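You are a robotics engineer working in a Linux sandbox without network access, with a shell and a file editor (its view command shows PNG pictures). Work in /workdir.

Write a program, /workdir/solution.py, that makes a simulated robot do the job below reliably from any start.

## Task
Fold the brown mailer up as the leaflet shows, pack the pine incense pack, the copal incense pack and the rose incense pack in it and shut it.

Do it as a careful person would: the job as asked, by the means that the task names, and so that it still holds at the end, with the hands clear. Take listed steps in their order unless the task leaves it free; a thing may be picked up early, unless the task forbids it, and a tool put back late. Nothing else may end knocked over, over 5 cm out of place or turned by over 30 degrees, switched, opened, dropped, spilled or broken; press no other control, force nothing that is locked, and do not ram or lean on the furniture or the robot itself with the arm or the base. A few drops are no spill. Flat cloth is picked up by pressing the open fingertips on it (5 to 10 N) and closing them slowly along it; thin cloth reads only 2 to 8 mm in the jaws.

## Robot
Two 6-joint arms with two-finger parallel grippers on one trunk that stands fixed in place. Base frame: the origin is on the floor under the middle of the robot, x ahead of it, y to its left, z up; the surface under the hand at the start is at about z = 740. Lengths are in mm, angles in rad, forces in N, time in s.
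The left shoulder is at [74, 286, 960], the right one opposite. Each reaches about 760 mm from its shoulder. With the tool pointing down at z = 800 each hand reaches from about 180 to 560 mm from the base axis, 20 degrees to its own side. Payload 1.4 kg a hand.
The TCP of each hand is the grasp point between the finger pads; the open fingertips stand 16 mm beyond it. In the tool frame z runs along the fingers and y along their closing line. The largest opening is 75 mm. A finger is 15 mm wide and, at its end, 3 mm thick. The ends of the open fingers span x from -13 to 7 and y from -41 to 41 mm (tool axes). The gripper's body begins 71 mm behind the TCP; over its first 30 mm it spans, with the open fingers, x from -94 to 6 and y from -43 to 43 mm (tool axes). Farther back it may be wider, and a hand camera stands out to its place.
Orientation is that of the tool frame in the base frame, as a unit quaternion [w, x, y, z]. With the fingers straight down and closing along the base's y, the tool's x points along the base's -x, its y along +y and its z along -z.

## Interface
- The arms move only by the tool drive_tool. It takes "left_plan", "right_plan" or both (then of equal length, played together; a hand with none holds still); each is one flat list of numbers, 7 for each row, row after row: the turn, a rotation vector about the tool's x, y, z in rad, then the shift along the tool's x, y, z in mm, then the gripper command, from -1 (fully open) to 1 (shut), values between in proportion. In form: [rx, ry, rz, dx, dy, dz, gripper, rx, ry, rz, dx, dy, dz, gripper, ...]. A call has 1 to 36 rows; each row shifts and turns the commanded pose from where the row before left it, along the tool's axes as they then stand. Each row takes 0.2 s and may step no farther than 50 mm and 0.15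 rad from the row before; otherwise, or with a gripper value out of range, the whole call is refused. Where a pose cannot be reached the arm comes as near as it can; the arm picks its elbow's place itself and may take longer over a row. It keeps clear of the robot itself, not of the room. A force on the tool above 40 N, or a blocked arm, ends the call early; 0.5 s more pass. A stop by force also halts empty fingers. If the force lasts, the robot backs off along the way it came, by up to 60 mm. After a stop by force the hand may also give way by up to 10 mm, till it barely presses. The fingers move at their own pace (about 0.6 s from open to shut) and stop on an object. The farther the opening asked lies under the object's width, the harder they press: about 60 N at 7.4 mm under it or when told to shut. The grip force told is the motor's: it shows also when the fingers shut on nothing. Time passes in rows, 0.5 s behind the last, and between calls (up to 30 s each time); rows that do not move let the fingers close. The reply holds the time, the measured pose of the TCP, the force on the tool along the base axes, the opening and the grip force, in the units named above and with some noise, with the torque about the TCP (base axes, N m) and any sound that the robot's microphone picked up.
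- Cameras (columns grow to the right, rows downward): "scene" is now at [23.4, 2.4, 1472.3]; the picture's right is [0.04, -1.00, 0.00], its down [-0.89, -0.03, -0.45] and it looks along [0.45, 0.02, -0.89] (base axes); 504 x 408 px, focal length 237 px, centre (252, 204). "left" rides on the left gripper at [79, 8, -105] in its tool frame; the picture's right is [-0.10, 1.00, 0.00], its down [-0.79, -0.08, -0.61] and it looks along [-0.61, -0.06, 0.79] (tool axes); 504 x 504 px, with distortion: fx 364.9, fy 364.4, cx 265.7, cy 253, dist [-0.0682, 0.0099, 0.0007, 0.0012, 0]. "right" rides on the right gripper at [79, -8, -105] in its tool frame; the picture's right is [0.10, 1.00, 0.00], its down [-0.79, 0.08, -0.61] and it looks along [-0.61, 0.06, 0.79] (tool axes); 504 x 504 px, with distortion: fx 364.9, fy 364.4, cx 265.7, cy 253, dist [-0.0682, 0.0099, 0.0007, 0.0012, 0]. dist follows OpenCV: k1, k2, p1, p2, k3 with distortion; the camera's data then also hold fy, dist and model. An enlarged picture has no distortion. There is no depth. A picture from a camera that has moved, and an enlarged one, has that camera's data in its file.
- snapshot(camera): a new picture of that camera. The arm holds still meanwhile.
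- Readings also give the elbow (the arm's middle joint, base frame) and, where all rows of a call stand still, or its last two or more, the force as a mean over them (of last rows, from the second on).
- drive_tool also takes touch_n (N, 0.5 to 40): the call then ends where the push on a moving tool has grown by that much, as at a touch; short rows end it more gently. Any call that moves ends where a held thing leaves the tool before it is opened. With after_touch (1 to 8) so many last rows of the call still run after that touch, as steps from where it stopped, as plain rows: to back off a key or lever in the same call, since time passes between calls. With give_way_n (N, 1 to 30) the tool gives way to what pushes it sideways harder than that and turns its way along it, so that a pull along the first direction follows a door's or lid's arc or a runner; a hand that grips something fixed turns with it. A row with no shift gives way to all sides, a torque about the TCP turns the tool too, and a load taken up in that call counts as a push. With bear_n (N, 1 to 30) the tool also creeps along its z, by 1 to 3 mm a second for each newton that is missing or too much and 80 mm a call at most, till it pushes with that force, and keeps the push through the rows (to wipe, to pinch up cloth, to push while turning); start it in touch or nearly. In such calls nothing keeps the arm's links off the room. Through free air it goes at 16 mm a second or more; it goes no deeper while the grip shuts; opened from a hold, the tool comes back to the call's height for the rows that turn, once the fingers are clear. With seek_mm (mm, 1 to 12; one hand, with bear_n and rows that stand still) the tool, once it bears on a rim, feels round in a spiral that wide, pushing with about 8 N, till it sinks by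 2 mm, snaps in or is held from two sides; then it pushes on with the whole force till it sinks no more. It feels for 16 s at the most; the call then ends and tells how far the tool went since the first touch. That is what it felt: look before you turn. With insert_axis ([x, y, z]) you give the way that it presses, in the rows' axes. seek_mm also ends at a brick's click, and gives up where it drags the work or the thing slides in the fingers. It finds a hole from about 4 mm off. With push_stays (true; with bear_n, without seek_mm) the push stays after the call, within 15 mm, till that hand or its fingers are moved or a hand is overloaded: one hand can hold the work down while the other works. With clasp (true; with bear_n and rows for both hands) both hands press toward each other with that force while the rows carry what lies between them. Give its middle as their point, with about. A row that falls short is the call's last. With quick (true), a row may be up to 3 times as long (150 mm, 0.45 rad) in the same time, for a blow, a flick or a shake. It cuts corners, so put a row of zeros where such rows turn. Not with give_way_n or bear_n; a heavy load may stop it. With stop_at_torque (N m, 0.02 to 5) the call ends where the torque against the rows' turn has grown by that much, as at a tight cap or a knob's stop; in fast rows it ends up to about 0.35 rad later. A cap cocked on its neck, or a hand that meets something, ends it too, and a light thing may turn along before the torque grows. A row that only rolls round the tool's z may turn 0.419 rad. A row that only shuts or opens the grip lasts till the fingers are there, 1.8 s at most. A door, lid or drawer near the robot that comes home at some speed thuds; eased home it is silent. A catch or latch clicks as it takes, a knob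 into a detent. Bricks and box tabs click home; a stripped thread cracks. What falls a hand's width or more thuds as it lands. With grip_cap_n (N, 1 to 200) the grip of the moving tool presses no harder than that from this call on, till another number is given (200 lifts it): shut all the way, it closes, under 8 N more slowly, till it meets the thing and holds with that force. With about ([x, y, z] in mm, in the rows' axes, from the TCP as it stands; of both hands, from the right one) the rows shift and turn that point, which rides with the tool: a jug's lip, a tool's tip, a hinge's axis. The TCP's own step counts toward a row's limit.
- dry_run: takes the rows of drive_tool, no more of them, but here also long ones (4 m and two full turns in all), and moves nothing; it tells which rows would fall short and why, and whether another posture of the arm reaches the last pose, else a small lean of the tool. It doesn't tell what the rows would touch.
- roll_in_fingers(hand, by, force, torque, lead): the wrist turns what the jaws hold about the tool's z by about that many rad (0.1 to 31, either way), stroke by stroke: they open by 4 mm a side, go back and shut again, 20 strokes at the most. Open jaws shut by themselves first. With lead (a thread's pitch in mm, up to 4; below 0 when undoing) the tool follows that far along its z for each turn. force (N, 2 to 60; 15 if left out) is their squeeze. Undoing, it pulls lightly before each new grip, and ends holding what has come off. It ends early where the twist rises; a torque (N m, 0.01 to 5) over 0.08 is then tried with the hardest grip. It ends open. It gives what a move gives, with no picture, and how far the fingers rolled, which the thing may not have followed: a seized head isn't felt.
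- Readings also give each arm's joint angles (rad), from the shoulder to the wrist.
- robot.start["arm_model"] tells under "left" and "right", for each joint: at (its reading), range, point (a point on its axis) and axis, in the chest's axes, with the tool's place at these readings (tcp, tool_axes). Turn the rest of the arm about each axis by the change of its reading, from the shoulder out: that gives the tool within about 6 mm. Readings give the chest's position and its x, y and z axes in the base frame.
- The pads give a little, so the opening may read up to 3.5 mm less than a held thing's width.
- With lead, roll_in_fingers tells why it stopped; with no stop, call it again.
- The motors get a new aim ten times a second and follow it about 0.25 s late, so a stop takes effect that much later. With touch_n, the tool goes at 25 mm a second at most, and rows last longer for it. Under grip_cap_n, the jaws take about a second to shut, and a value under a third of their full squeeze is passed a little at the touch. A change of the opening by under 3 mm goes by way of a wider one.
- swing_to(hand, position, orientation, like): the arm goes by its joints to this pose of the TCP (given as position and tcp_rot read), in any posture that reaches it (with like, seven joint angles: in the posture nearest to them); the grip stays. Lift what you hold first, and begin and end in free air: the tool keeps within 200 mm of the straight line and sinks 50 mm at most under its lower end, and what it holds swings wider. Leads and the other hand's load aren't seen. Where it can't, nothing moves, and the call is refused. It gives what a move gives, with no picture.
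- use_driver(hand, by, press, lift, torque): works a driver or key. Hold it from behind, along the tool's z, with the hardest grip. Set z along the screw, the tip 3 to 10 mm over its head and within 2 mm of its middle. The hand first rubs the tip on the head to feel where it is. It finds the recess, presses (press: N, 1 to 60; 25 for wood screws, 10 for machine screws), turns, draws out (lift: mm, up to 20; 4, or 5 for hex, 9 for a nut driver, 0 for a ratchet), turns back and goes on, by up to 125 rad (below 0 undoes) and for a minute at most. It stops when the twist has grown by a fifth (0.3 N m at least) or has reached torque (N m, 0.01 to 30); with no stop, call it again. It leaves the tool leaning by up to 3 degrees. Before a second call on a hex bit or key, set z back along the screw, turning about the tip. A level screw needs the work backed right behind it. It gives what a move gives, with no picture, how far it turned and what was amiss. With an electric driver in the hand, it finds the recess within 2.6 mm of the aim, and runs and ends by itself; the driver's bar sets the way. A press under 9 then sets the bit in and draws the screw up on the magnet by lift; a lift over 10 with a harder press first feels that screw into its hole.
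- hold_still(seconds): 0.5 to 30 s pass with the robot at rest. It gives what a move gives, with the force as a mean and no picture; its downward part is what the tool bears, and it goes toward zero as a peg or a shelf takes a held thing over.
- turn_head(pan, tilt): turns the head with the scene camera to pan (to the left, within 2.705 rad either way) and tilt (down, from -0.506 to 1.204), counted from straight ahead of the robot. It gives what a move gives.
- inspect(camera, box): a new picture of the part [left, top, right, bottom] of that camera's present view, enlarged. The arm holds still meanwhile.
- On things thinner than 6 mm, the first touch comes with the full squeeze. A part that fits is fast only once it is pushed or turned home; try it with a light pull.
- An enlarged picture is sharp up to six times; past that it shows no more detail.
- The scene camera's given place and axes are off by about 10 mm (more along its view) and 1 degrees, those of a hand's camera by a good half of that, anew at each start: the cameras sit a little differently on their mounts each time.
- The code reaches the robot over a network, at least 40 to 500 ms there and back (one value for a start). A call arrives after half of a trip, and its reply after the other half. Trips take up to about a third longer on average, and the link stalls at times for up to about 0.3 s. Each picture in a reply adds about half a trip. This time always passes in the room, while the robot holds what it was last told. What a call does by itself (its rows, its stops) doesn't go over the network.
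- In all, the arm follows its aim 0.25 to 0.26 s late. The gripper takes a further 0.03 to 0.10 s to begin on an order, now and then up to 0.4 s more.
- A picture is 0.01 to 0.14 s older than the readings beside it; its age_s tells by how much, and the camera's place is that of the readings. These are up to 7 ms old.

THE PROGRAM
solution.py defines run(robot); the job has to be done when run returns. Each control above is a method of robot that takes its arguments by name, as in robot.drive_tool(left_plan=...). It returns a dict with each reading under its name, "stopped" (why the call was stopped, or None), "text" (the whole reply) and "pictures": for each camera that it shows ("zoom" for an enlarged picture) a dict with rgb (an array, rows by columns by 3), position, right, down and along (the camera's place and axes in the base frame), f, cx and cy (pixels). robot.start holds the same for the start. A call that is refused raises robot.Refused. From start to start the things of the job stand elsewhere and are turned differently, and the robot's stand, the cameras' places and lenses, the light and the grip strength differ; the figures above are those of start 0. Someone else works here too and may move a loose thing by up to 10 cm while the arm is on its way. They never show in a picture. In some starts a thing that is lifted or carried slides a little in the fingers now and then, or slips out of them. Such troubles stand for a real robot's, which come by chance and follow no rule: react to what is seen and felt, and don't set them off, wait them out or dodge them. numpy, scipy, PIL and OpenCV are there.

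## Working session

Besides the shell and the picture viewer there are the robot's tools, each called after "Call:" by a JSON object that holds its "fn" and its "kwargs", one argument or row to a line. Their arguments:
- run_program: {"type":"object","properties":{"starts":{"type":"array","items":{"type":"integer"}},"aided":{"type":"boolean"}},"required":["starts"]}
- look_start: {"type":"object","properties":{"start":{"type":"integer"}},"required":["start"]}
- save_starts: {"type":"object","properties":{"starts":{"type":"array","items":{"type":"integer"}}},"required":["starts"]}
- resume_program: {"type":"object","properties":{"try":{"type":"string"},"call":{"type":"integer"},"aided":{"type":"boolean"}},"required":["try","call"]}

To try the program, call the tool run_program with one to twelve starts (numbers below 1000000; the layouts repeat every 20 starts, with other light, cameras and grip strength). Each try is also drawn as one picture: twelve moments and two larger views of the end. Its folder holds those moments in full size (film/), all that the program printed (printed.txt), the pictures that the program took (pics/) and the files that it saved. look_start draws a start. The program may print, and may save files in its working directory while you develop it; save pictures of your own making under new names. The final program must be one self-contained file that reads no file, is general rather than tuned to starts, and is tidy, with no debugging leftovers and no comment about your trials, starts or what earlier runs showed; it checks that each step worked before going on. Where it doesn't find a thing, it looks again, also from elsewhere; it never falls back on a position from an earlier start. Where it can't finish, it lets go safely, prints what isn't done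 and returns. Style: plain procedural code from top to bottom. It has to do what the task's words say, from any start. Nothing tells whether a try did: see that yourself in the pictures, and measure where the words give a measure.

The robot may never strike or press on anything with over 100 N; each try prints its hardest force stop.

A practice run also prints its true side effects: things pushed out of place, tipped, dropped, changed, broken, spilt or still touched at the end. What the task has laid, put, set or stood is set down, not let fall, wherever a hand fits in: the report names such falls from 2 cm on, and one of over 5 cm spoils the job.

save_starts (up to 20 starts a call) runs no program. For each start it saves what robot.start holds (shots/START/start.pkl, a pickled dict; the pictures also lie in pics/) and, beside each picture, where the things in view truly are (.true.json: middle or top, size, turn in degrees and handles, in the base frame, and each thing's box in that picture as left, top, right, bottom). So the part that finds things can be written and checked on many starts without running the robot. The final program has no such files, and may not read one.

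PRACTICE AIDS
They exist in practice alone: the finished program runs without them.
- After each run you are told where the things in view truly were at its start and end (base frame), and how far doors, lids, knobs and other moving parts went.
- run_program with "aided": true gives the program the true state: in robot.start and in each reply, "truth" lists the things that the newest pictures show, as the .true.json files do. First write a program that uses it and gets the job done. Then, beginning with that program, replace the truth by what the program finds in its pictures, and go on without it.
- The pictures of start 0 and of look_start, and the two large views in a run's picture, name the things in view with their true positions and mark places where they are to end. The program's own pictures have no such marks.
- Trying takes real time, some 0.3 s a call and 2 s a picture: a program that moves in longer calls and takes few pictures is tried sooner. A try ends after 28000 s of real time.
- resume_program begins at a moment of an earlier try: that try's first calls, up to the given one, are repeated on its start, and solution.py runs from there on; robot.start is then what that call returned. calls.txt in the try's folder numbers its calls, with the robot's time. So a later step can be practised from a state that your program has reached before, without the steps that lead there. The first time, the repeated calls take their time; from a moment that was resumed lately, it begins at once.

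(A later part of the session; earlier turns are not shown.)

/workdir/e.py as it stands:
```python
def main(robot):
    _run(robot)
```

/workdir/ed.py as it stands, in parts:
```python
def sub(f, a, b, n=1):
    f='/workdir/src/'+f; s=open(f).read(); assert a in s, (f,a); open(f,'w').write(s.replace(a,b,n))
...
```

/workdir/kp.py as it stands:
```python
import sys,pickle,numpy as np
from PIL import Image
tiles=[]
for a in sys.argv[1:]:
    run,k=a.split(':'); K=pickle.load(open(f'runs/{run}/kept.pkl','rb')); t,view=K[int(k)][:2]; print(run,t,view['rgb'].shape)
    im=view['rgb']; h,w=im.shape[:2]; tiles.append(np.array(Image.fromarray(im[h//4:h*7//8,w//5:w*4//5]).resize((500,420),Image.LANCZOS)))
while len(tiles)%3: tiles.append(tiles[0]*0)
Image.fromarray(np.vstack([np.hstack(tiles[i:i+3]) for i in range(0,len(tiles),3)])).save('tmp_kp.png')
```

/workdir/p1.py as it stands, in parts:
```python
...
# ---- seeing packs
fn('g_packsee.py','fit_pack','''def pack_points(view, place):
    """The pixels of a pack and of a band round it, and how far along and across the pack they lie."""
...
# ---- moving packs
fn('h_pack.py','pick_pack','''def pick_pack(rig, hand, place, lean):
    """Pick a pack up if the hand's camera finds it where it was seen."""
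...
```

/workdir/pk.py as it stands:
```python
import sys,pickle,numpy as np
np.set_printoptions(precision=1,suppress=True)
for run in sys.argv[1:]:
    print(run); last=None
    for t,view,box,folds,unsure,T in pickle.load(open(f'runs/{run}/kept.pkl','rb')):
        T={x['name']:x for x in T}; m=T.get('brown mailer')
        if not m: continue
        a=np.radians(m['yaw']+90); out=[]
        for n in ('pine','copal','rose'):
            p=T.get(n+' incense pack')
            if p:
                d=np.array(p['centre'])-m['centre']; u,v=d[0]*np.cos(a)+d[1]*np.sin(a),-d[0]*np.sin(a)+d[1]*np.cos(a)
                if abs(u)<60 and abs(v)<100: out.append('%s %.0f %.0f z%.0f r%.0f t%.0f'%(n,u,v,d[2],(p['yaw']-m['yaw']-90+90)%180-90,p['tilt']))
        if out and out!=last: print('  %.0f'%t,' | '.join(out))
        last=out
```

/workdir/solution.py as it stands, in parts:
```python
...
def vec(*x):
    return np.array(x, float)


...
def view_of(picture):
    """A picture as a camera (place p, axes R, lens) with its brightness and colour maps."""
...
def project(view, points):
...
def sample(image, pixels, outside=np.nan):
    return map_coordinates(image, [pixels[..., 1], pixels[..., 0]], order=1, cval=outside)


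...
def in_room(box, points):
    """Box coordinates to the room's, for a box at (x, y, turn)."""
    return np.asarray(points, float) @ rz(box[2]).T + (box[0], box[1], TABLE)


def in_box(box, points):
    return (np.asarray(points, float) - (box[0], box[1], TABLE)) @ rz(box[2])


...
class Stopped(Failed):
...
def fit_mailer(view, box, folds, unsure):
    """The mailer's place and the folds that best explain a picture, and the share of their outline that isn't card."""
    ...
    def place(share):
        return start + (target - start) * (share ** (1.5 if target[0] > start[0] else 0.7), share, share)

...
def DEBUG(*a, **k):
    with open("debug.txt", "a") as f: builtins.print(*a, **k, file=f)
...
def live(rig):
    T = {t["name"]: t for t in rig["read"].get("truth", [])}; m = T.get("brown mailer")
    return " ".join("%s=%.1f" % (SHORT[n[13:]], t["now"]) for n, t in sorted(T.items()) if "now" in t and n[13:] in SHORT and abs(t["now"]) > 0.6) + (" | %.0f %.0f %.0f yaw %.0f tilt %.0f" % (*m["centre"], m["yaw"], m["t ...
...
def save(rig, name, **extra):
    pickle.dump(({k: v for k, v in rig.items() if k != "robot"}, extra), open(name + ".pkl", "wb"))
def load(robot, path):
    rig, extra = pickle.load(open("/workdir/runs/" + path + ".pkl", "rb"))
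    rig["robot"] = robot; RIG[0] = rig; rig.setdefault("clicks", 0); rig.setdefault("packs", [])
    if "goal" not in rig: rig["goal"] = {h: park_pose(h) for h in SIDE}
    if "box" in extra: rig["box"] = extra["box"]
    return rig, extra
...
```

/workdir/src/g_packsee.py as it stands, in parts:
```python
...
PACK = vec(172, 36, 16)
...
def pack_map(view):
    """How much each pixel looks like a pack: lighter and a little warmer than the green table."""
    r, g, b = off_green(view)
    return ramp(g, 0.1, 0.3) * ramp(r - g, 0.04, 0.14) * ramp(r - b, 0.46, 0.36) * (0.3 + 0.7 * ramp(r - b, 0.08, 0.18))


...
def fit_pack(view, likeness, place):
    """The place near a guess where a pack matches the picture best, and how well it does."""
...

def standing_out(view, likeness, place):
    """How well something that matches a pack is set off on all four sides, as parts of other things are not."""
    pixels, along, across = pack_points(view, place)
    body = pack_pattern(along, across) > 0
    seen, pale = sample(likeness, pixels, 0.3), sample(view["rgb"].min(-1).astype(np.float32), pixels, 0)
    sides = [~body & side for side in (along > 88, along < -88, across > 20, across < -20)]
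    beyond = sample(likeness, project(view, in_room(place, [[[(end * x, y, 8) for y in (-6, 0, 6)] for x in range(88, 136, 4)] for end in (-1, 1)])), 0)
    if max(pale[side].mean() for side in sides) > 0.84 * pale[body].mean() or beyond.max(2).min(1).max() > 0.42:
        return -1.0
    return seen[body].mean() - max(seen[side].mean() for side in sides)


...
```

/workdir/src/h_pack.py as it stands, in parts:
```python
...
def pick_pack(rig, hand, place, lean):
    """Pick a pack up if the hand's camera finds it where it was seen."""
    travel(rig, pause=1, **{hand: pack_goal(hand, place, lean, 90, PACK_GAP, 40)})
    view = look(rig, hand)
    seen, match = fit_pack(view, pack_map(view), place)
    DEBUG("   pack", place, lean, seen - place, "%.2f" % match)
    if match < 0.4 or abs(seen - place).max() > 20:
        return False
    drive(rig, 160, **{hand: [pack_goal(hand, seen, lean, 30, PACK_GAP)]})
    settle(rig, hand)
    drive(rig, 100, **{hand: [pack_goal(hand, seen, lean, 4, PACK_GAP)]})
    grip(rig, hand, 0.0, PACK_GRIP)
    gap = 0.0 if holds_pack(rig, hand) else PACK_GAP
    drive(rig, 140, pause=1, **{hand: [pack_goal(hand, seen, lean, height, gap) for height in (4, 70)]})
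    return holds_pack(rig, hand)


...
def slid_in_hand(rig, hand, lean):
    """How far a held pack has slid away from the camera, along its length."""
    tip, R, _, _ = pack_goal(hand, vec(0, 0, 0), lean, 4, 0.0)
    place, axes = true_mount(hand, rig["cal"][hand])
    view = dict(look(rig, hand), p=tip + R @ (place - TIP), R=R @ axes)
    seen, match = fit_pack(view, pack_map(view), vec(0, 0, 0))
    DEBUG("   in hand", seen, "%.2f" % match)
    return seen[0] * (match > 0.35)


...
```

View /workdir/tmp_pk.png

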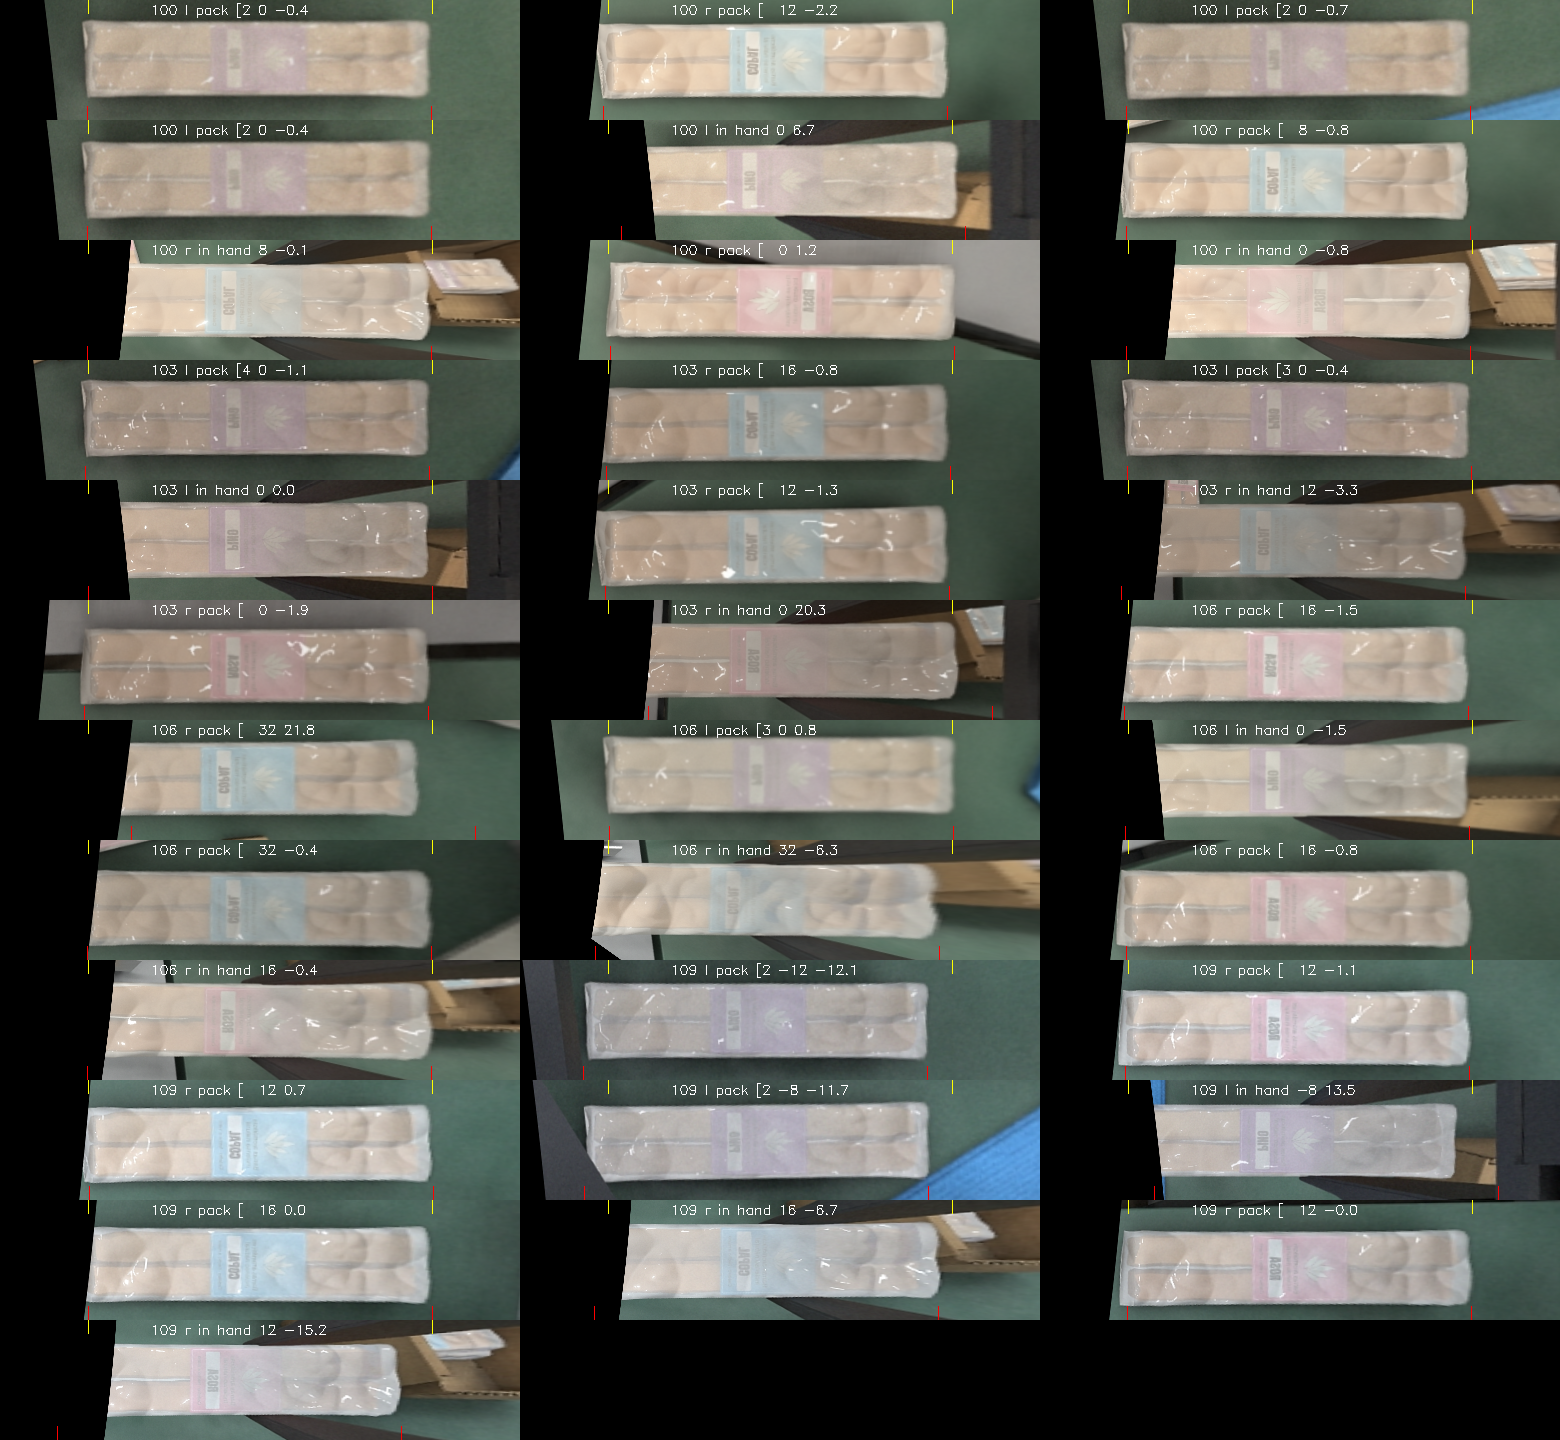

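```bash
cd /workdir && python3 - <<'EOF'
from ed import *
sub('g_packsee.py','def standing_out(view','''def by_far_end(view, place):
    """A pack's place, corrected along its length by the end that lies away from a camera close by."""
    end = -np.sign(in_box(place, view["p"])[0])
    along, across = np.meshgrid(np.arange(50, 122.0), np.arange(-12, 13, 2.0))
    pale = sample(view["rgb"][..., 2].astype(np.float32), project(view, in_room(place, np.stack([end * along, across, 0 * along + PACK[2]], -1))), 0)
    drops = np.median(pale[:, :-4] - pale[:, 4:], 0)
    if drops.max() < 0.18 * np.median(pale[:, :10]):
        return place
    return vec(*in_room(place, (end * (53 + drops.argmax() - PACK[0] / 2), 0, 0))[:2], place[2])


def standing_out(view''')
sub('h_pack.py','''    seen, match = fit_pack(view, pack_map(view), place)
    DEBUG("   pack", place, lean, seen - place, "%.2f" % match)
    if match < 0.4 or abs(seen - place).max() > 20:''','''    seen, match = fit_pack(view, pack_map(view), place)
    seen = by_far_end(view, seen)
    DEBUG("   pack", place, lean, seen - place, "%.2f" % match)
    if match < 0.4 or abs(seen - place).max() > 22:''')
sub('h_pack.py','''    seen, match = fit_pack(view, pack_map(view), vec(0, 0, 0))
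    DEBUG("   in hand", seen, "%.2f" % match)
    return seen[0] * (match > 0.35)''','''    DEBUG("   in hand", by_far_end(view, vec(0, 0, 0)))
    return by_far_end(view, vec(0, 0, 0))[0]''')
EOF
./mk.sh e.py && cat > pk5.py <<'EOF'
import pickle
import solution as S
from solution import *
for run,hand,k,lean,v,p0 in pickle.load(open('pk_samples.pkl','rb')):
    seen,mt=fit_pack(v,pack_map(v),p0)
    a=by_far_end(v,p0 if k=='in hand' else seen)
    print(run[-3:],hand[0],k,lean,'%.1f'%in_box(p0,(*seen[:2],0))[0],'-> %.1f'%in_box(p0,(*a[:2],0))[0])
EOF
python3 pk5.py; grep -n "pack \[\|packs \[\|in hand\|put " runs/074_start109/debug.txt | cut -c1-250; python3 pk.py 074_start109 074_start106 074_start103 074_start100
```

```text
100 l pack [2 0.0 -0.4 -> -1.4
100 r pack [  12.0 -2.2 -> -2.2
100 l pack [2 0.0 -0.7 -> -1.7
100 l pack [2 0.0 -0.4 -> -1.4
100 l in hand 0.0 6.7 -> 3.0
100 r pack [  8.0 -0.8 -> -1.8
100 r in hand 8.0 -0.1 -> -1.0
100 r pack [  0.0 1.2 -> 0.2
100 r in hand 0.0 -0.8 -> -1.0
103 l pack [4 0.0 -1.1 -> -2.1
103 r pack [  16.0 -0.8 -> -1.8
103 l pack [3 0.0 -0.4 -> -1.4
103 l in hand 0.0 0.0 -> -2.0
103 r pack [  12.0 -1.3 -> -2.3
103 r in hand 12.0 -3.3 -> -3.0
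103 r pack [  0.0 -1.9 -> -1.9
103 r in hand 0.0 20.3 -> 3.0
106 r pack [  16.0 -1.5 -> -2.5
106 r pack [  32.0 21.8 -> -7.2
106 l pack [3 0.0 0.8 -> 0.8
106 l in hand 0.0 -1.5 -> -2.0
106 r pack [  32.0 -0.4 -> -0.4
106 r in hand 32.0 -6.3 -> -8.0
106 r pack [  16.0 -0.8 -> -0.8
106 r in hand 16.0 -0.4 -> 0.0
109 l pack [2 -12.0 -12.1 -> -13.1
109 r pack [  12.0 -1.1 -> -1.1
109 r pack [  12.0 0.7 -> -0.3
109 l pack [2 -8.0 -11.7 -> -11.7
109 l in hand -8.0 13.5 -> -8.0
109 r pack [  16.0 0.0 -> -1.0
109 r in hand 16.0 -6.7 -> -6.0
109 r pack [  12.0 -0.0 -> -0.0
109 r in hand 12.0 -15.2 -> -16.0
4:   packs [ 441.8 -381.2   -1.8] 0.88 [265.4 254.    5.8] 0.75 [ 478.8 -309.9   -7.1] 0.71
7:   pack [265.4 254.    5.8] -12 [-9.2 -1.3  0. ] 0.81
8:   pack [ 441.8 -381.2   -1.8] 12 [4.8 4.  0. ] 0.83
9:   pack [ 478.8 -309.9   -7.1] 12 [ 5.7  1.6 -0.5] 0.66
10:   packs [ 547.2 -392.4   -0.3] 0.68 [254.4 290.6  30.5] 0.63 [ 555.2 -326.2    0. ] 0.59
116:   packs [ 546.5 -392.3   -0.3] 0.66 [255.4 291.2  30.5] 0.63 [ 577.8 -323.8   -5.6] 0.59 [ 608.4 -197.1  -85.8] 0.46 [ 562.7 -353.8  -35.3] 0.30
119:   pack [255.4 291.2  30.5] -8 [-6.4 -3.4 -0.8] 0.82
120:   in hand [ 1.4 -0.4  0.2] 0.66
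121:   put [  5.8 -14.1  34.3] 35.5 B=82.9 F=84.6 Lfe=89.3 Li=99.2 Lt=80.1 Rbe=89.4 Rfe=89.4 Ri=99.5 Ro=89.6 Rt=80.3 | 387 6 742 yaw -92 tilt 0
123:   packs [ 546.5 -392.3   -0.3] 0.66 [395.7  -3.7  86. ] 0.72 [ 577.8 -323.5   -5.6] 0.58 [ 608.4 -197.1  -85.8] 0.46
126:   pack [ 577.8 -323.5   -5.6] 16 [6.3 2.1 0. ] 0.67
127:   in hand [10.8 -0.3 -0.5] 0.64
128:   put [ 6.   0.3 34. ] 35.7 B=82.7 F=84.4 Li=99.3 Lo=89.6 Lt=80.0 Rbe=89.3 Rfe=89.3 Ri=98.9 Ro=89.6 Rt=80.5 | 384 6 741 yaw -93 tilt 0
130:   packs [ 546.2 -392.3   -0.2] 0.66 [ 610.2 -212.4  -87.5] 0.45
133:   pack [ 546.2 -392.3   -0.2] 12 [7.2 4.5 0. ] 0.83
134:   in hand [-1.2  0.4  0. ] 0.78
135:   put [ 3.5  8.3 44.2] 35.5 B=82.6 F=82.0 Lbe=89.3 Lfe=89.3 Li=99.3 Lo=89.6 Lt=80.0 Rfe=89.3 Ri=98.9 Rt=80.4 | 384 6 741 yaw -93 tilt 0
074_start109
  683 pine 9 0 z10 r0 t0
  714 pine 15 6 z10 r-2 t0 | copal 14 -17 z26 r-4 t0
  746 pine 15 6 z10 r-2 t0 | copal 14 -17 z26 r-4 t0 | rose 2 -11 z42 r0 t0
  770 pine 15 7 z10 r-2 t0 | copal 14 -16 z26 r-4 t0 | rose 2 -10 z42 r0 t0
  802 pine 14 6 z10 r-3 t0 | copal 13 -17 z26 r-5 t0 | rose 1 -10 z42 r-1 t0
  861 pine 12 6 z10 r-3 t0 | copal 11 -18 z26 r-6 t0 | rose 1 -10 z42 r-1 t0
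  895 pine 11 6 z10 r-2 t0 | copal 10 -13 z26 r-4 t0 | rose 0 -7 z42 r1 t0
  922 pine 10 5 z10 r-3 t0 | copal 11 -15 z26 r-4 t0 | rose -0 -7 z42 r0 t0
074_start106
  607 pine 6 12 z10 r-1 t0
  639 pine 14 18 z10 r-3 t0 | copal 2 -5 z26 r-6 t0
  670 pine 13 18 z10 r-3 t0 | copal 3 -5 z26 r-7 t0 | rose 5 -15 z42 r-1 t0
  724 pine 16 18 z10 r-3 t0 | copal 5 -5 z26 r-7 t0 | rose 7 -15 z42 r-2 t0
  754 pine 15 18 z10 r-3 t0 | copal 5 -5 z26 r-8 t0 | rose 6 -15 z42 r-2 t0
  780 pine 14 17 z10 r-3 t0 | copal 4 -4 z26 r-7 t0 | rose 5 -14 z42 r-1 t0
  819 pine 19 17 z10 r-6 t0 | copal 7 -5 z26 r-10 t0 | rose 9 -14 z42 r-4 t0
  846 pine 18 14 z10 r-6 t0 | copal 7 -7 z26 r-10 t0 | rose 9 -13 z42 r-3 t0
074_start103
  691 pine 9 15 z10 r1 t0
  723 pine 14 18 z10 r-1 t0 | copal 2 -18 z26 r-4 t0
  754 pine 14 18 z10 r-1 t0 | copal 1 -18 z26 r-4 t0 | rose 5 -16 z42 r2 t0
  778 pine 14 18 z10 r-1 t0 | copal 2 -18 z26 r-4 t0 | rose 5 -16 z42 r2 t0
  796 pine 14 18 z10 r0 t0 | copal 1 -18 z26 r-3 t0 | rose 4 -16 z42 r3 t0
  829 pine 12 18 z10 r-1 t0 | copal -0 -17 z26 r-4 t0 | rose 2 -15 z42 r2 t0
  862 pine 10 18 z10 r0 t0 | copal -3 -18 z26 r-4 t0 | rose 0 -15 z42 r2 t0
  889 pine 8 18 z10 r-1 t0 | copal -5 -17 z26 r-5 t0 | rose -1 -14 z42 r1 t0
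  927 pine 6 18 z10 r-1 t0 | copal -6 -14 z26 r-4 t0 | rose -3 -12 z42 r2 t0
  956 pine 6 17 z10 r-1 t0 | copal -6 -14 z26 r-4 t0 | rose -3 -12 z42 r2 t0
074_start100
  685 pine 7 12 z10 r-1 t0
  715 pine 12 15 z10 r-3 t0 | copal 11 -17 z26 r-3 t0
  745 pine 12 15 z10 r-3 t0 | copal 11 -17 z26 r-3 t0 | rose 1 -11 z42 r1 t0
  799 pine 11 17 z10 r-2 t0 | copal 9 -16 z26 r-3 t0 | rose -0 -10 z42 r0 t0
  830 pine 10 17 z10 r-3 t0 | copal 8 -16 z26 r-3 t0 | rose -0 -9 z42 r0 t0
  857 pine 8 17 z10 r-3 t0 | copal 7 -16 z26 r-3 t0 | rose -1 -9 z42 r0 t0
  896 pine 17 14 z10 r-7 t0 | copal 15 -13 z26 r-6 t0 | rose 6 -7 z42 r-3 t0
  924 pine 17 13 z10 r-7 t0 | copal 15 -13 z26 r-5 t0 | rose 6 -7 z42 r-3 t0
```

```bash
cd /workdir && cat src/a_math.py | sed -n 1,141p && sed -n 1,110p src/b_see.py
```

```text
"""Fold a roll-end mailer with two arms, pack three incense packs in it and shut it."""
import re
from itertools import islice

import cv2
import numpy as np
from scipy.ndimage import map_coordinates
from scipy.optimize import least_squares
from scipy.spatial.transform import Rotation

# ---------------------------------------------------------------- geometry (mm, degrees)

TABLE = 740.0
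SIDE = {"left": 1, "right": -1}
OTHER = {"left": "right", "right": "left"}
DOWN = np.diag([-1.0, 1.0, -1.0])
TIP = np.array([0.0, 0.0, 16.0])


def vec(*x):
    return np.array(x, float)


def unit(v):
    v = np.asarray(v, float)
    return v / np.linalg.norm(v, axis=-1, keepdims=True)


def rot(w):
    return cv2.Rodrigues(np.asarray(w, float))[0]


def rotvec(R):
    return Rotation.from_matrix(R).as_rotvec()


def turn(axis, degrees):
    return rot(unit(axis) * np.radians(degrees))


def rx(degrees):
    return turn((1, 0, 0), degrees)


def ry(degrees):
    return turn((0, 1, 0), degrees)


def rz(degrees):
    return turn((0, 0, 1), degrees)


def cos(degrees):
    return np.cos(np.radians(degrees))


def sin(degrees):
    return np.sin(np.radians(degrees))


def frame(z, x):
    """Tool axes with the fingers along z and the camera side towards x."""
    z = unit(z)
    x = unit(np.asarray(x, float) - z * (z @ x))
    return np.c_[x, np.cross(z, x), z]


# ---------------------------------------------------------------- arm kinematics

JOINT_POINT = np.array([[0, 0, 0], [20, 0, 0], [20, 0, 264], [-40, 0, 509], [-79.5, 0, 583], [-40, 0, 583]])
JOINT_AXIS = np.array([[0, 0, 1], [0, 1, 0], [0, 1, 0], [0, 1, 0], [1, 0, 0], [0, 0, 1]], float)
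JOINT_LOW = vec(-2.58, -1.535, 0.035, -1.535, -1.535, -2.059)
JOINT_HIGH = vec(2.58, 2.059, 3.054, 1.535, 1.535, 2.059)
LINK_MASS = ((1, (20, 0, 132), 1.5), (2, (-35, 0, 385), 1.0), (3, (-60, 0, 560), 0.5),
             (4, (-45, 0, 590), 0.4), (5, (-40, 0, 660), 0.7))
WRIST_TO_TCP = vec(44, 0, 166.25)


def shoulder(hand):
    return vec(60, 300 * SIDE[hand], 960)


def joints_for(hand, p, R):
    """Joint angles (zero: arm straight up) for a TCP pose; beyond reach, the stretched arm."""
    w = p - R @ WRIST_TO_TCP - shoulder(hand)
    swing = np.arctan2(w[1], w[0])
    local = rot((0, 0, -swing)) @ R
    yaw = -np.arcsin(np.clip(local[1, 2], -1, 1))
    pitch = (np.arctan2(local[0, 2], local[2, 2]) + 0.5) % (2 * np.pi) - 0.5
    rest = (rot((0, pitch, 0)) @ rot((yaw, 0, 0))).T @ local
    x = np.hypot(w[0], w[1]) - 20 - 74 * np.sin(pitch)
    z = w[2] - 74 * np.cos(pitch)
    upper, fore = 264, np.hypot(60, 245)
    bend = np.arccos(np.clip((x * x + z * z - upper ** 2 - fore ** 2) / (2 * upper * fore), -1, 1))
    lift = np.arctan2(x, z) - np.arctan2(fore * np.sin(bend), upper + fore * np.cos(bend))
    elbow = bend + np.arctan2(60, 245)
    return vec(swing, lift, elbow, pitch - lift - elbow, yaw, np.arctan2(rest[1, 0], rest[0, 0]))


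def reach_margin(hand, p, R):
    """How far (rad) the nearest joint is from its end; the stretched elbow counts as an end."""
    q = joints_for(hand, p, R)
    return min((q - JOINT_LOW).min(), (JOINT_HIGH - q).min(), q[2] - 0.45)


# Balls (centre in tool axes from the fingertips, radius) that stand for the hand behind its fingers.
HAND_BALLS = np.array([(x, y, -102, 17) for x in (-8, -80) for y in (-30, 30)]
                      + [(85, 0, -129, 22), (-44, 0, -150, 32), (-44, 0, -185, 45)], float)


def room_margin(tip, R):
    """How far the hand is from the table and from the robot's own plate, which overhangs the table."""
    x, _, z = (tip + HAND_BALLS[:, :3] @ R.T).T
    return (np.minimum(np.maximum(x - 162, z - 852), z - TABLE) - HAND_BALLS[:, 3]).min()


def links_at(hand, q):
    R, t, links = np.eye(3), shoulder(hand), []
    for point, axis, angle in zip(JOINT_POINT, JOINT_AXIS, q):
        step = rot(axis * angle)
        t = t + R @ (point - step @ point)
        R = R @ step
        links.append((R, t))
    return links


def tool_at(hand, q):
    R, t = links_at(hand, q)[-1]
    return t + R @ (JOINT_POINT[5] + WRIST_TO_TCP), R


def weight_torques(hand, q):
    links = links_at(hand, q)
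    points = np.array([t + R @ p for (R, t), p in zip(links, JOINT_POINT)])
    axes = np.array([R @ a for (R, _), a in zip(links, JOINT_AXIS)])
    torque = np.zeros(6)
    for k, centre, mass in LINK_MASS:
        arm = links[k][1] + links[k][0] @ centre - points[:k + 1]
        torque[:k + 1] += 9.81e-3 * mass * (arm[:, 0] * axes[:k + 1, 1] - arm[:, 1] * axes[:k + 1, 0])
    return torque


# ---------------------------------------------------------------- pictures

def view_of(picture):
    """A picture as a camera (place p, axes R, lens) with its brightness and colour maps."""
    rgb = picture["rgb"].astype(np.float32)
    soft = np.log(cv2.GaussianBlur(rgb, (0, 0), 1.2) + 4)
    red, warm = soft[..., 0] - soft[..., 1], soft[..., 0] - soft[..., 2]
    brown = (warm > np.percentile(warm, 88)) & (soft[..., 0] > 3.5)
    return {"p": np.array(picture["position"], float),
            "R": np.c_[picture["right"], picture["down"], picture["along"]],
            "f": vec(picture["f"], picture.get("fy", picture["f"])),
            "c": vec(picture["cx"], picture["cy"]) - 0.5,
            "dist": picture.get("dist", np.zeros(5)),
            "rgb": picture["rgb"],
            "light": np.log(cv2.GaussianBlur(rgb[..., 0], (0, 0), 0.6) + 25),
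            "red": red - np.median(red[brown]),
            "warm": warm - np.median(warm[brown])}


def project(view, points):
    d = (points - view["p"]) @ view["R"]
    depth = np.maximum(d[..., 2], 1.0)
    x, y = np.clip(d[..., 0] / depth, -1.5, 1.5), np.clip(d[..., 1] / depth, -1.5, 1.5)
    k1, k2, p1, p2 = view["dist"][:4]
    r = x * x + y * y
    k = 1 + k1 * r + k2 * r * r
    bent = np.stack([x * k + 2 * p1 * x * y + p2 * (r + 2 * x * x),
                     y * k + p1 * (r + 2 * y * y) + 2 * p2 * x * y], -1)
    return bent * view["f"] + view["c"]


def rays(view, pixels):
    lens = np.array([[view["f"][0], 0, view["c"][0]], [0, view["f"][1], view["c"][1]], [0, 0, 1]])
    flat = cv2.undistortPoints(np.asarray(pixels, float).reshape(-1, 1, 2), lens, np.asarray(view["dist"], float))[:, 0]
    return np.c_[flat, np.ones(len(flat))] @ view["R"].T


def on_plane(view, pixels, z):
    d = rays(view, pixels)
    return view["p"] + d * ((z - view["p"][2]) / d[:, 2:])


def sample(image, pixels, outside=np.nan):
    return map_coordinates(image, [pixels[..., 1], pixels[..., 0]], order=1, cval=outside)


def shifted(view, x):
    """The view with its camera turned by x[:3] and moved by x[3:]."""
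    return dict(view, R=rot(x[:3]) @ view["R"], p=view["p"] + x[3:6])


def card_map(view):
    """+1 where a pixel is card brown, -1 where it is table green, 0 elsewhere."""
    card = (view["red"] > -0.12) & (view["warm"] > -0.2)
    return card.astype(np.float32) - (view["red"] < -0.29)


# ---------------------------------------------------------------- the mailer
# Box axes: x from the front wall to the lid, y to the left, z up, origin under the floor's middle.
# A panel is (parent, a point of its crease, its direction away from the crease, its outline), all as laid flat.

CARD = 3.0


def mailer_panels():
    def whole(half):
        return half + [(x, -y) for x, y in half[::-1]]

    panels = {
        "floor": (None, (0, 0), (1, 0), whole([(-47.5, 113.3), (47.5, 113.3)])),
        "front": ("floor", (-47.5, 0), (-1, 0), whole([(-107.5, 2), (-118.5, 11), (-118.5, 110), (-47.5, 110)])),
        "back": ("floor", (47.5, 0), (1, 0), whole([(47.5, 110), (118.7, 110)])),
        "lid": ("back", (118.7, 0), (1, 0), whole([(118.7, 102), (210.6, 102)])),
        "tuck": ("lid", (210.6, 0), (1, 0), whole([(210.6, 97.5), (255, 97), (265, 94.3), (272.5, 87), (275.5, 77)]))}
    ear = [(51.5, 110), (51.5, 149.5), (55, 153), (101.5, 153), (116, 128), (116.5, 110)]
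    wing = [(121.5, 102), (121.5, 110), (124.5, 117), (132.5, 133.5), (144.5, 149.5), (160, 164), (182, 164), (203.5, 102)]
    for side, s in SIDE.items():
        for name, parent, crease, outline in (
                ("front ear", "front", 110, [(-x, y) for x, y in ear[::-1]]),
                ("back ear", "back", 110, ear),
                ("wing", "lid", 102, wing),
                ("outer", "floor", 113.3, [(-49, 113.3), (-49, 184.4), (49, 184.4), (49, 113.3)]),
                ("top", side + " outer", 184.4, [(-49, 184.4), (-49, 191.1), (49, 191.1), (49, 184.4)]),
                ("inner", side + " top", 191.1, [(-44.8, 191.1), (-42, 260), (42, 260), (44.8, 191.1)])):
            panels[side + " " + name] = (parent, (0, s * crease), (0, s), [(x, s * y) for x, y in outline[::s]])
    return panels


PANELS = mailer_panels()
FLAT = dict.fromkeys(PANELS, 0.0)


def placings(folds):
    """For each panel, the turn and shift that take it from its flat place to where the folds (degrees) put it."""
    placed = {"floor": (np.eye(3), np.zeros(3))}
    for name, (parent, crease, outward, _) in PANELS.items():
        if parent:
            R, t = placed[parent]
            step, crease = rot(np.radians(folds[name]) * vec(outward[1], -outward[0], 0)), vec(*crease, CARD / 2)
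            placed[name] = R @ step, t + R @ (crease - step @ crease)
    return placed


def placing(folds, name):
    return placings(folds)[name]


def on_panel(folds, name, flat_points):
    R, t = placing(folds, name)
```

```bash
cd /workdir && python3 kp.py 074_start105:-3 074_start103:-2 074_start103:-1 074_start106:-2 074_start100:-2 074_start106:-1 074_start100:-1 074_start109:-2 074_start109:-1
```

```text
074_start105 1058.5 (408, 504, 3)
074_start103 927.2 (408, 504, 3)
074_start103 955.7 (408, 504, 3)
074_start106 819.0 (408, 504, 3)
074_start100 896.2 (408, 504, 3)
074_start106 846.2 (408, 504, 3)
074_start100 923.5 (408, 504, 3)
074_start109 895.0 (408, 504, 3)
074_start109 922.1 (408, 504, 3)
```

View /workdir/tmp_kp.png

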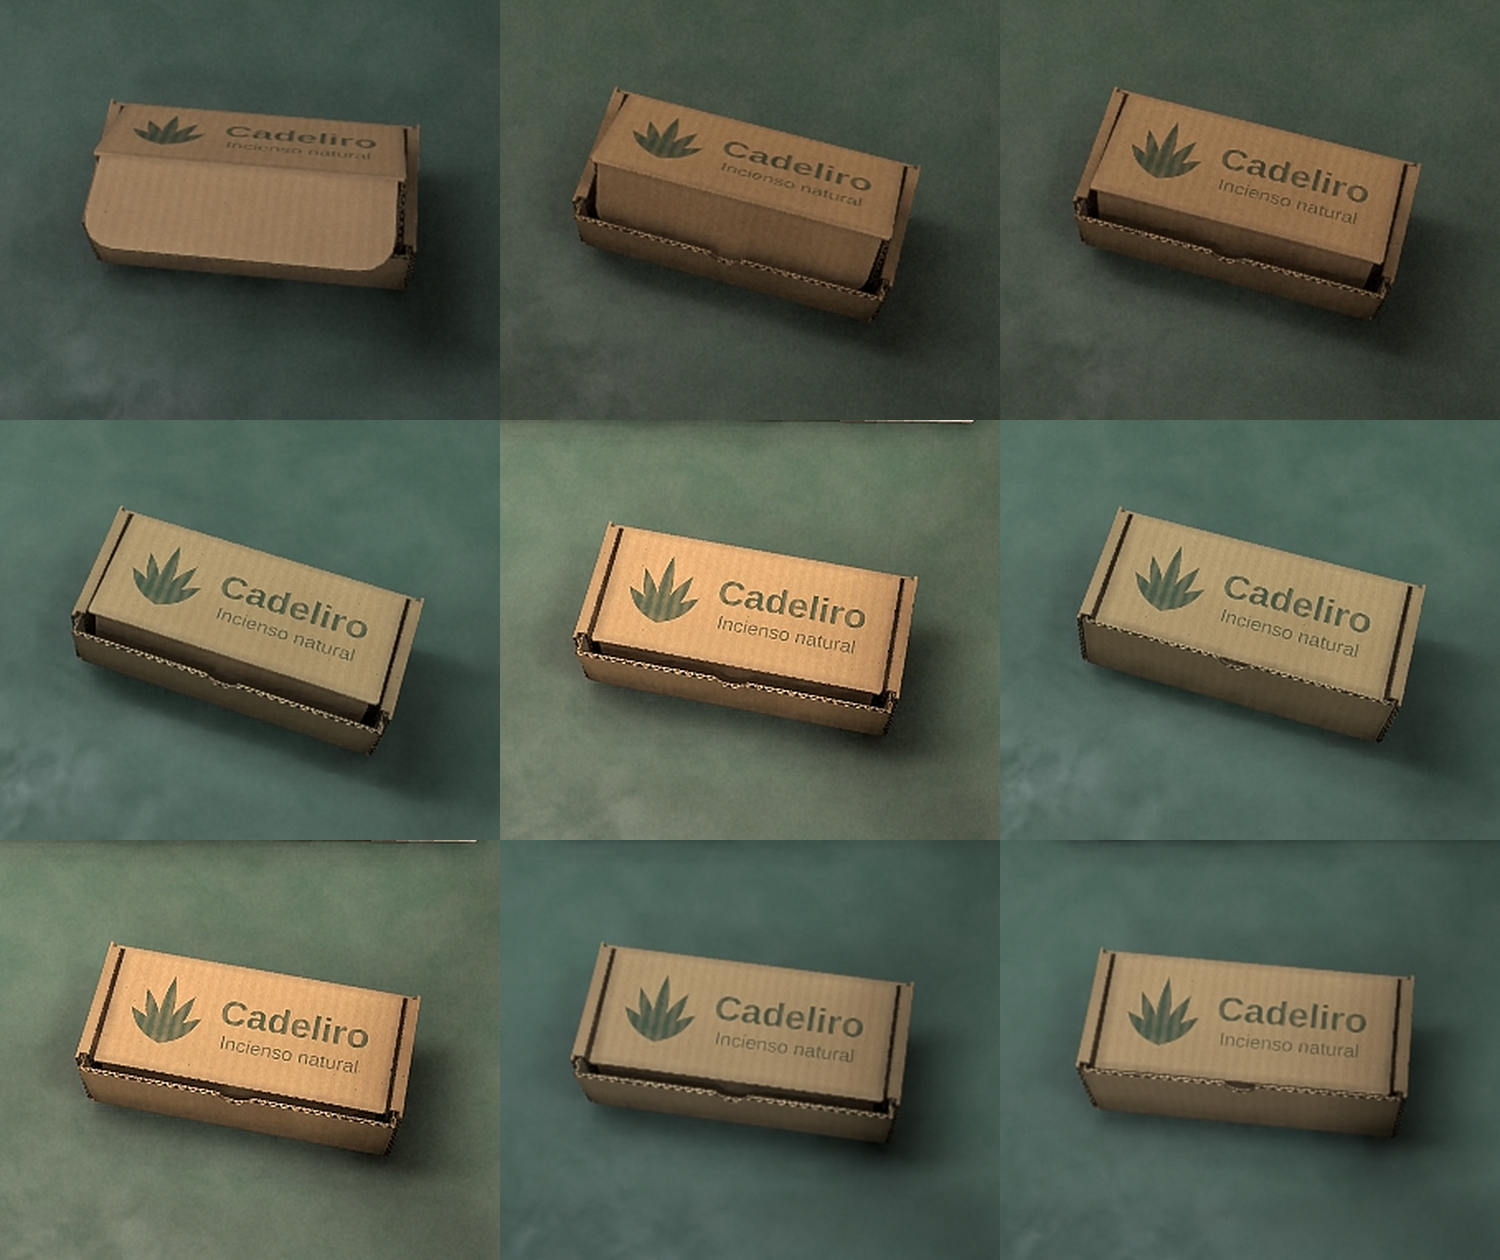

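```bash
cd /workdir && cat > lp.py <<'EOF'
import sys,pickle,numpy as np,cv2
from PIL import Image
import solution as S
from solution import *
S.DEBUG=lambda *a,**k:None
S.KEEP=lambda *a,**k:None
tiles=[]
for a in sys.argv[1:]:
    run,k=a.split(':'); K=pickle.load(open(f'runs/{run}/kept.pkl','rb')); t,view,box,folds,unsure,T=K[int(k)]
    v=view_of({'rgb':view['rgb'],'position':view['p'],'right':view['R'][:,0],'down':view['R'][:,1],'along':view['R'][:,2],'f':view['f'][0],'cx':view['c'][0]+.5,'cy':view['c'][1]+.5}); v['hidden']=view['hidden']
    box,f2,missed=fit_mailer(v,box,folds,unsure)
    m=[t for t in T if t['name']=='brown mailer']
    print(a,live({'read':{'truth':T}}),box,round(f2['back']),round(f2['lid']),round(f2['front']),{k:x for k,x in m[0].items() if k not in('centre','box','size','name','yaw','tilt','top')} if m else None)
    u,w=np.meshgrid(np.arange(70,-110,-.5),np.arange(130,-130,-.5),indexing='ij')
    px=project(v,in_room(box,np.stack([u,w,0*u+73],-1))).astype(np.float32)
    im=cv2.remap(v['rgb'],px[...,0],px[...,1],cv2.INTER_CUBIC)
    for uu in (47.5,-47.5): im[int((70-uu)*2),:25]=(255,255,0)
    tiles.append(im)
while len(tiles)%3: tiles.append(tiles[0]*0)
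Image.fromarray(np.vstack([np.hstack(tiles[i:i+3]) for i in range(0,len(tiles),3)])).save('tmp_kp.png')
EOF
python3 lp.py 074_start105:-3 074_start103:-2 074_start103:-1 074_start106:-2 074_start100:-2 074_start106:-1 074_start100:-1 074_start109:-2 074_start109:-1
```

```text
074_start105:-3 Rw=89.1 Ro=89.7 Rt=82.0 | 390 -9 741 yaw -102 tilt 0 [380.6  -8.9 -11.4] 90 87 90 {'foot_top_z': [740.0, 743.0]}
074_start103:-2 Lfe=89.3 Lt=82.7 Rw=89.0 Rt=82.0 | 382 6 741 yaw -98 tilt 0 [390.3   0.2  -9. ] 89 88 90 {'foot_top_z': [740.0, 743.0]}
074_start103:-1 Lfe=89.3 Lt=82.6 Ro=89.6 Rt=82.0 | 383 6 741 yaw -98 tilt 0 [391.4   0.6  -8.7] 89 87 82 {'foot_top_z': [740.0, 743.0]}
074_start106:-2 Lfe=89.3 Lt=82.4 Rt=81.4 | 383 4 741 yaw -99 tilt 0 [375.7   1.9  -9.8] 90 88 90 {'foot_top_z': [740.0, 743.0]}
074_start100:-2 Lfe=89.3 Lt=82.5 Rt=82.0 | 382 -4 741 yaw -101 tilt 0 [376.8  -3.  -10.3] 89 88 90 {'foot_top_z': [740.0, 743.0]}
074_start106:-1 Lt=81.9 Ro=89.7 Rt=81.4 | 388 3 741 yaw -96 tilt 0 [380.   -1.   -6.8] 90 87 90 {'foot_top_z': [740.0, 743.0]}
074_start100:-1 Lfe=89.4 Lt=82.1 Rt=82.0 | 382 -4 741 yaw -101 tilt 0 [376.9  -3.4 -10.1] 89 87 90 {'foot_top_z': [740.0, 743.0]}
074_start109:-2 Lfe=89.3 Lo=89.6 Lt=86.3 Rbe=89.4 Ro=89.6 Rt=85.8 | 381 11 741 yaw -100 tilt 0 [378.8   2.5 -11.3] 89 88 90 {'foot_top_z': [740.0, 743.0]}
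074_start109:-1 Lfe=89.4 Lo=89.6 Lt=86.3 Ro=89.6 Rt=85.7 | 385 11 741 yaw -97 tilt 0 [383.    1.5  -8.6] 89 87 90 {'foot_top_z': [740.0, 743.0]}
```

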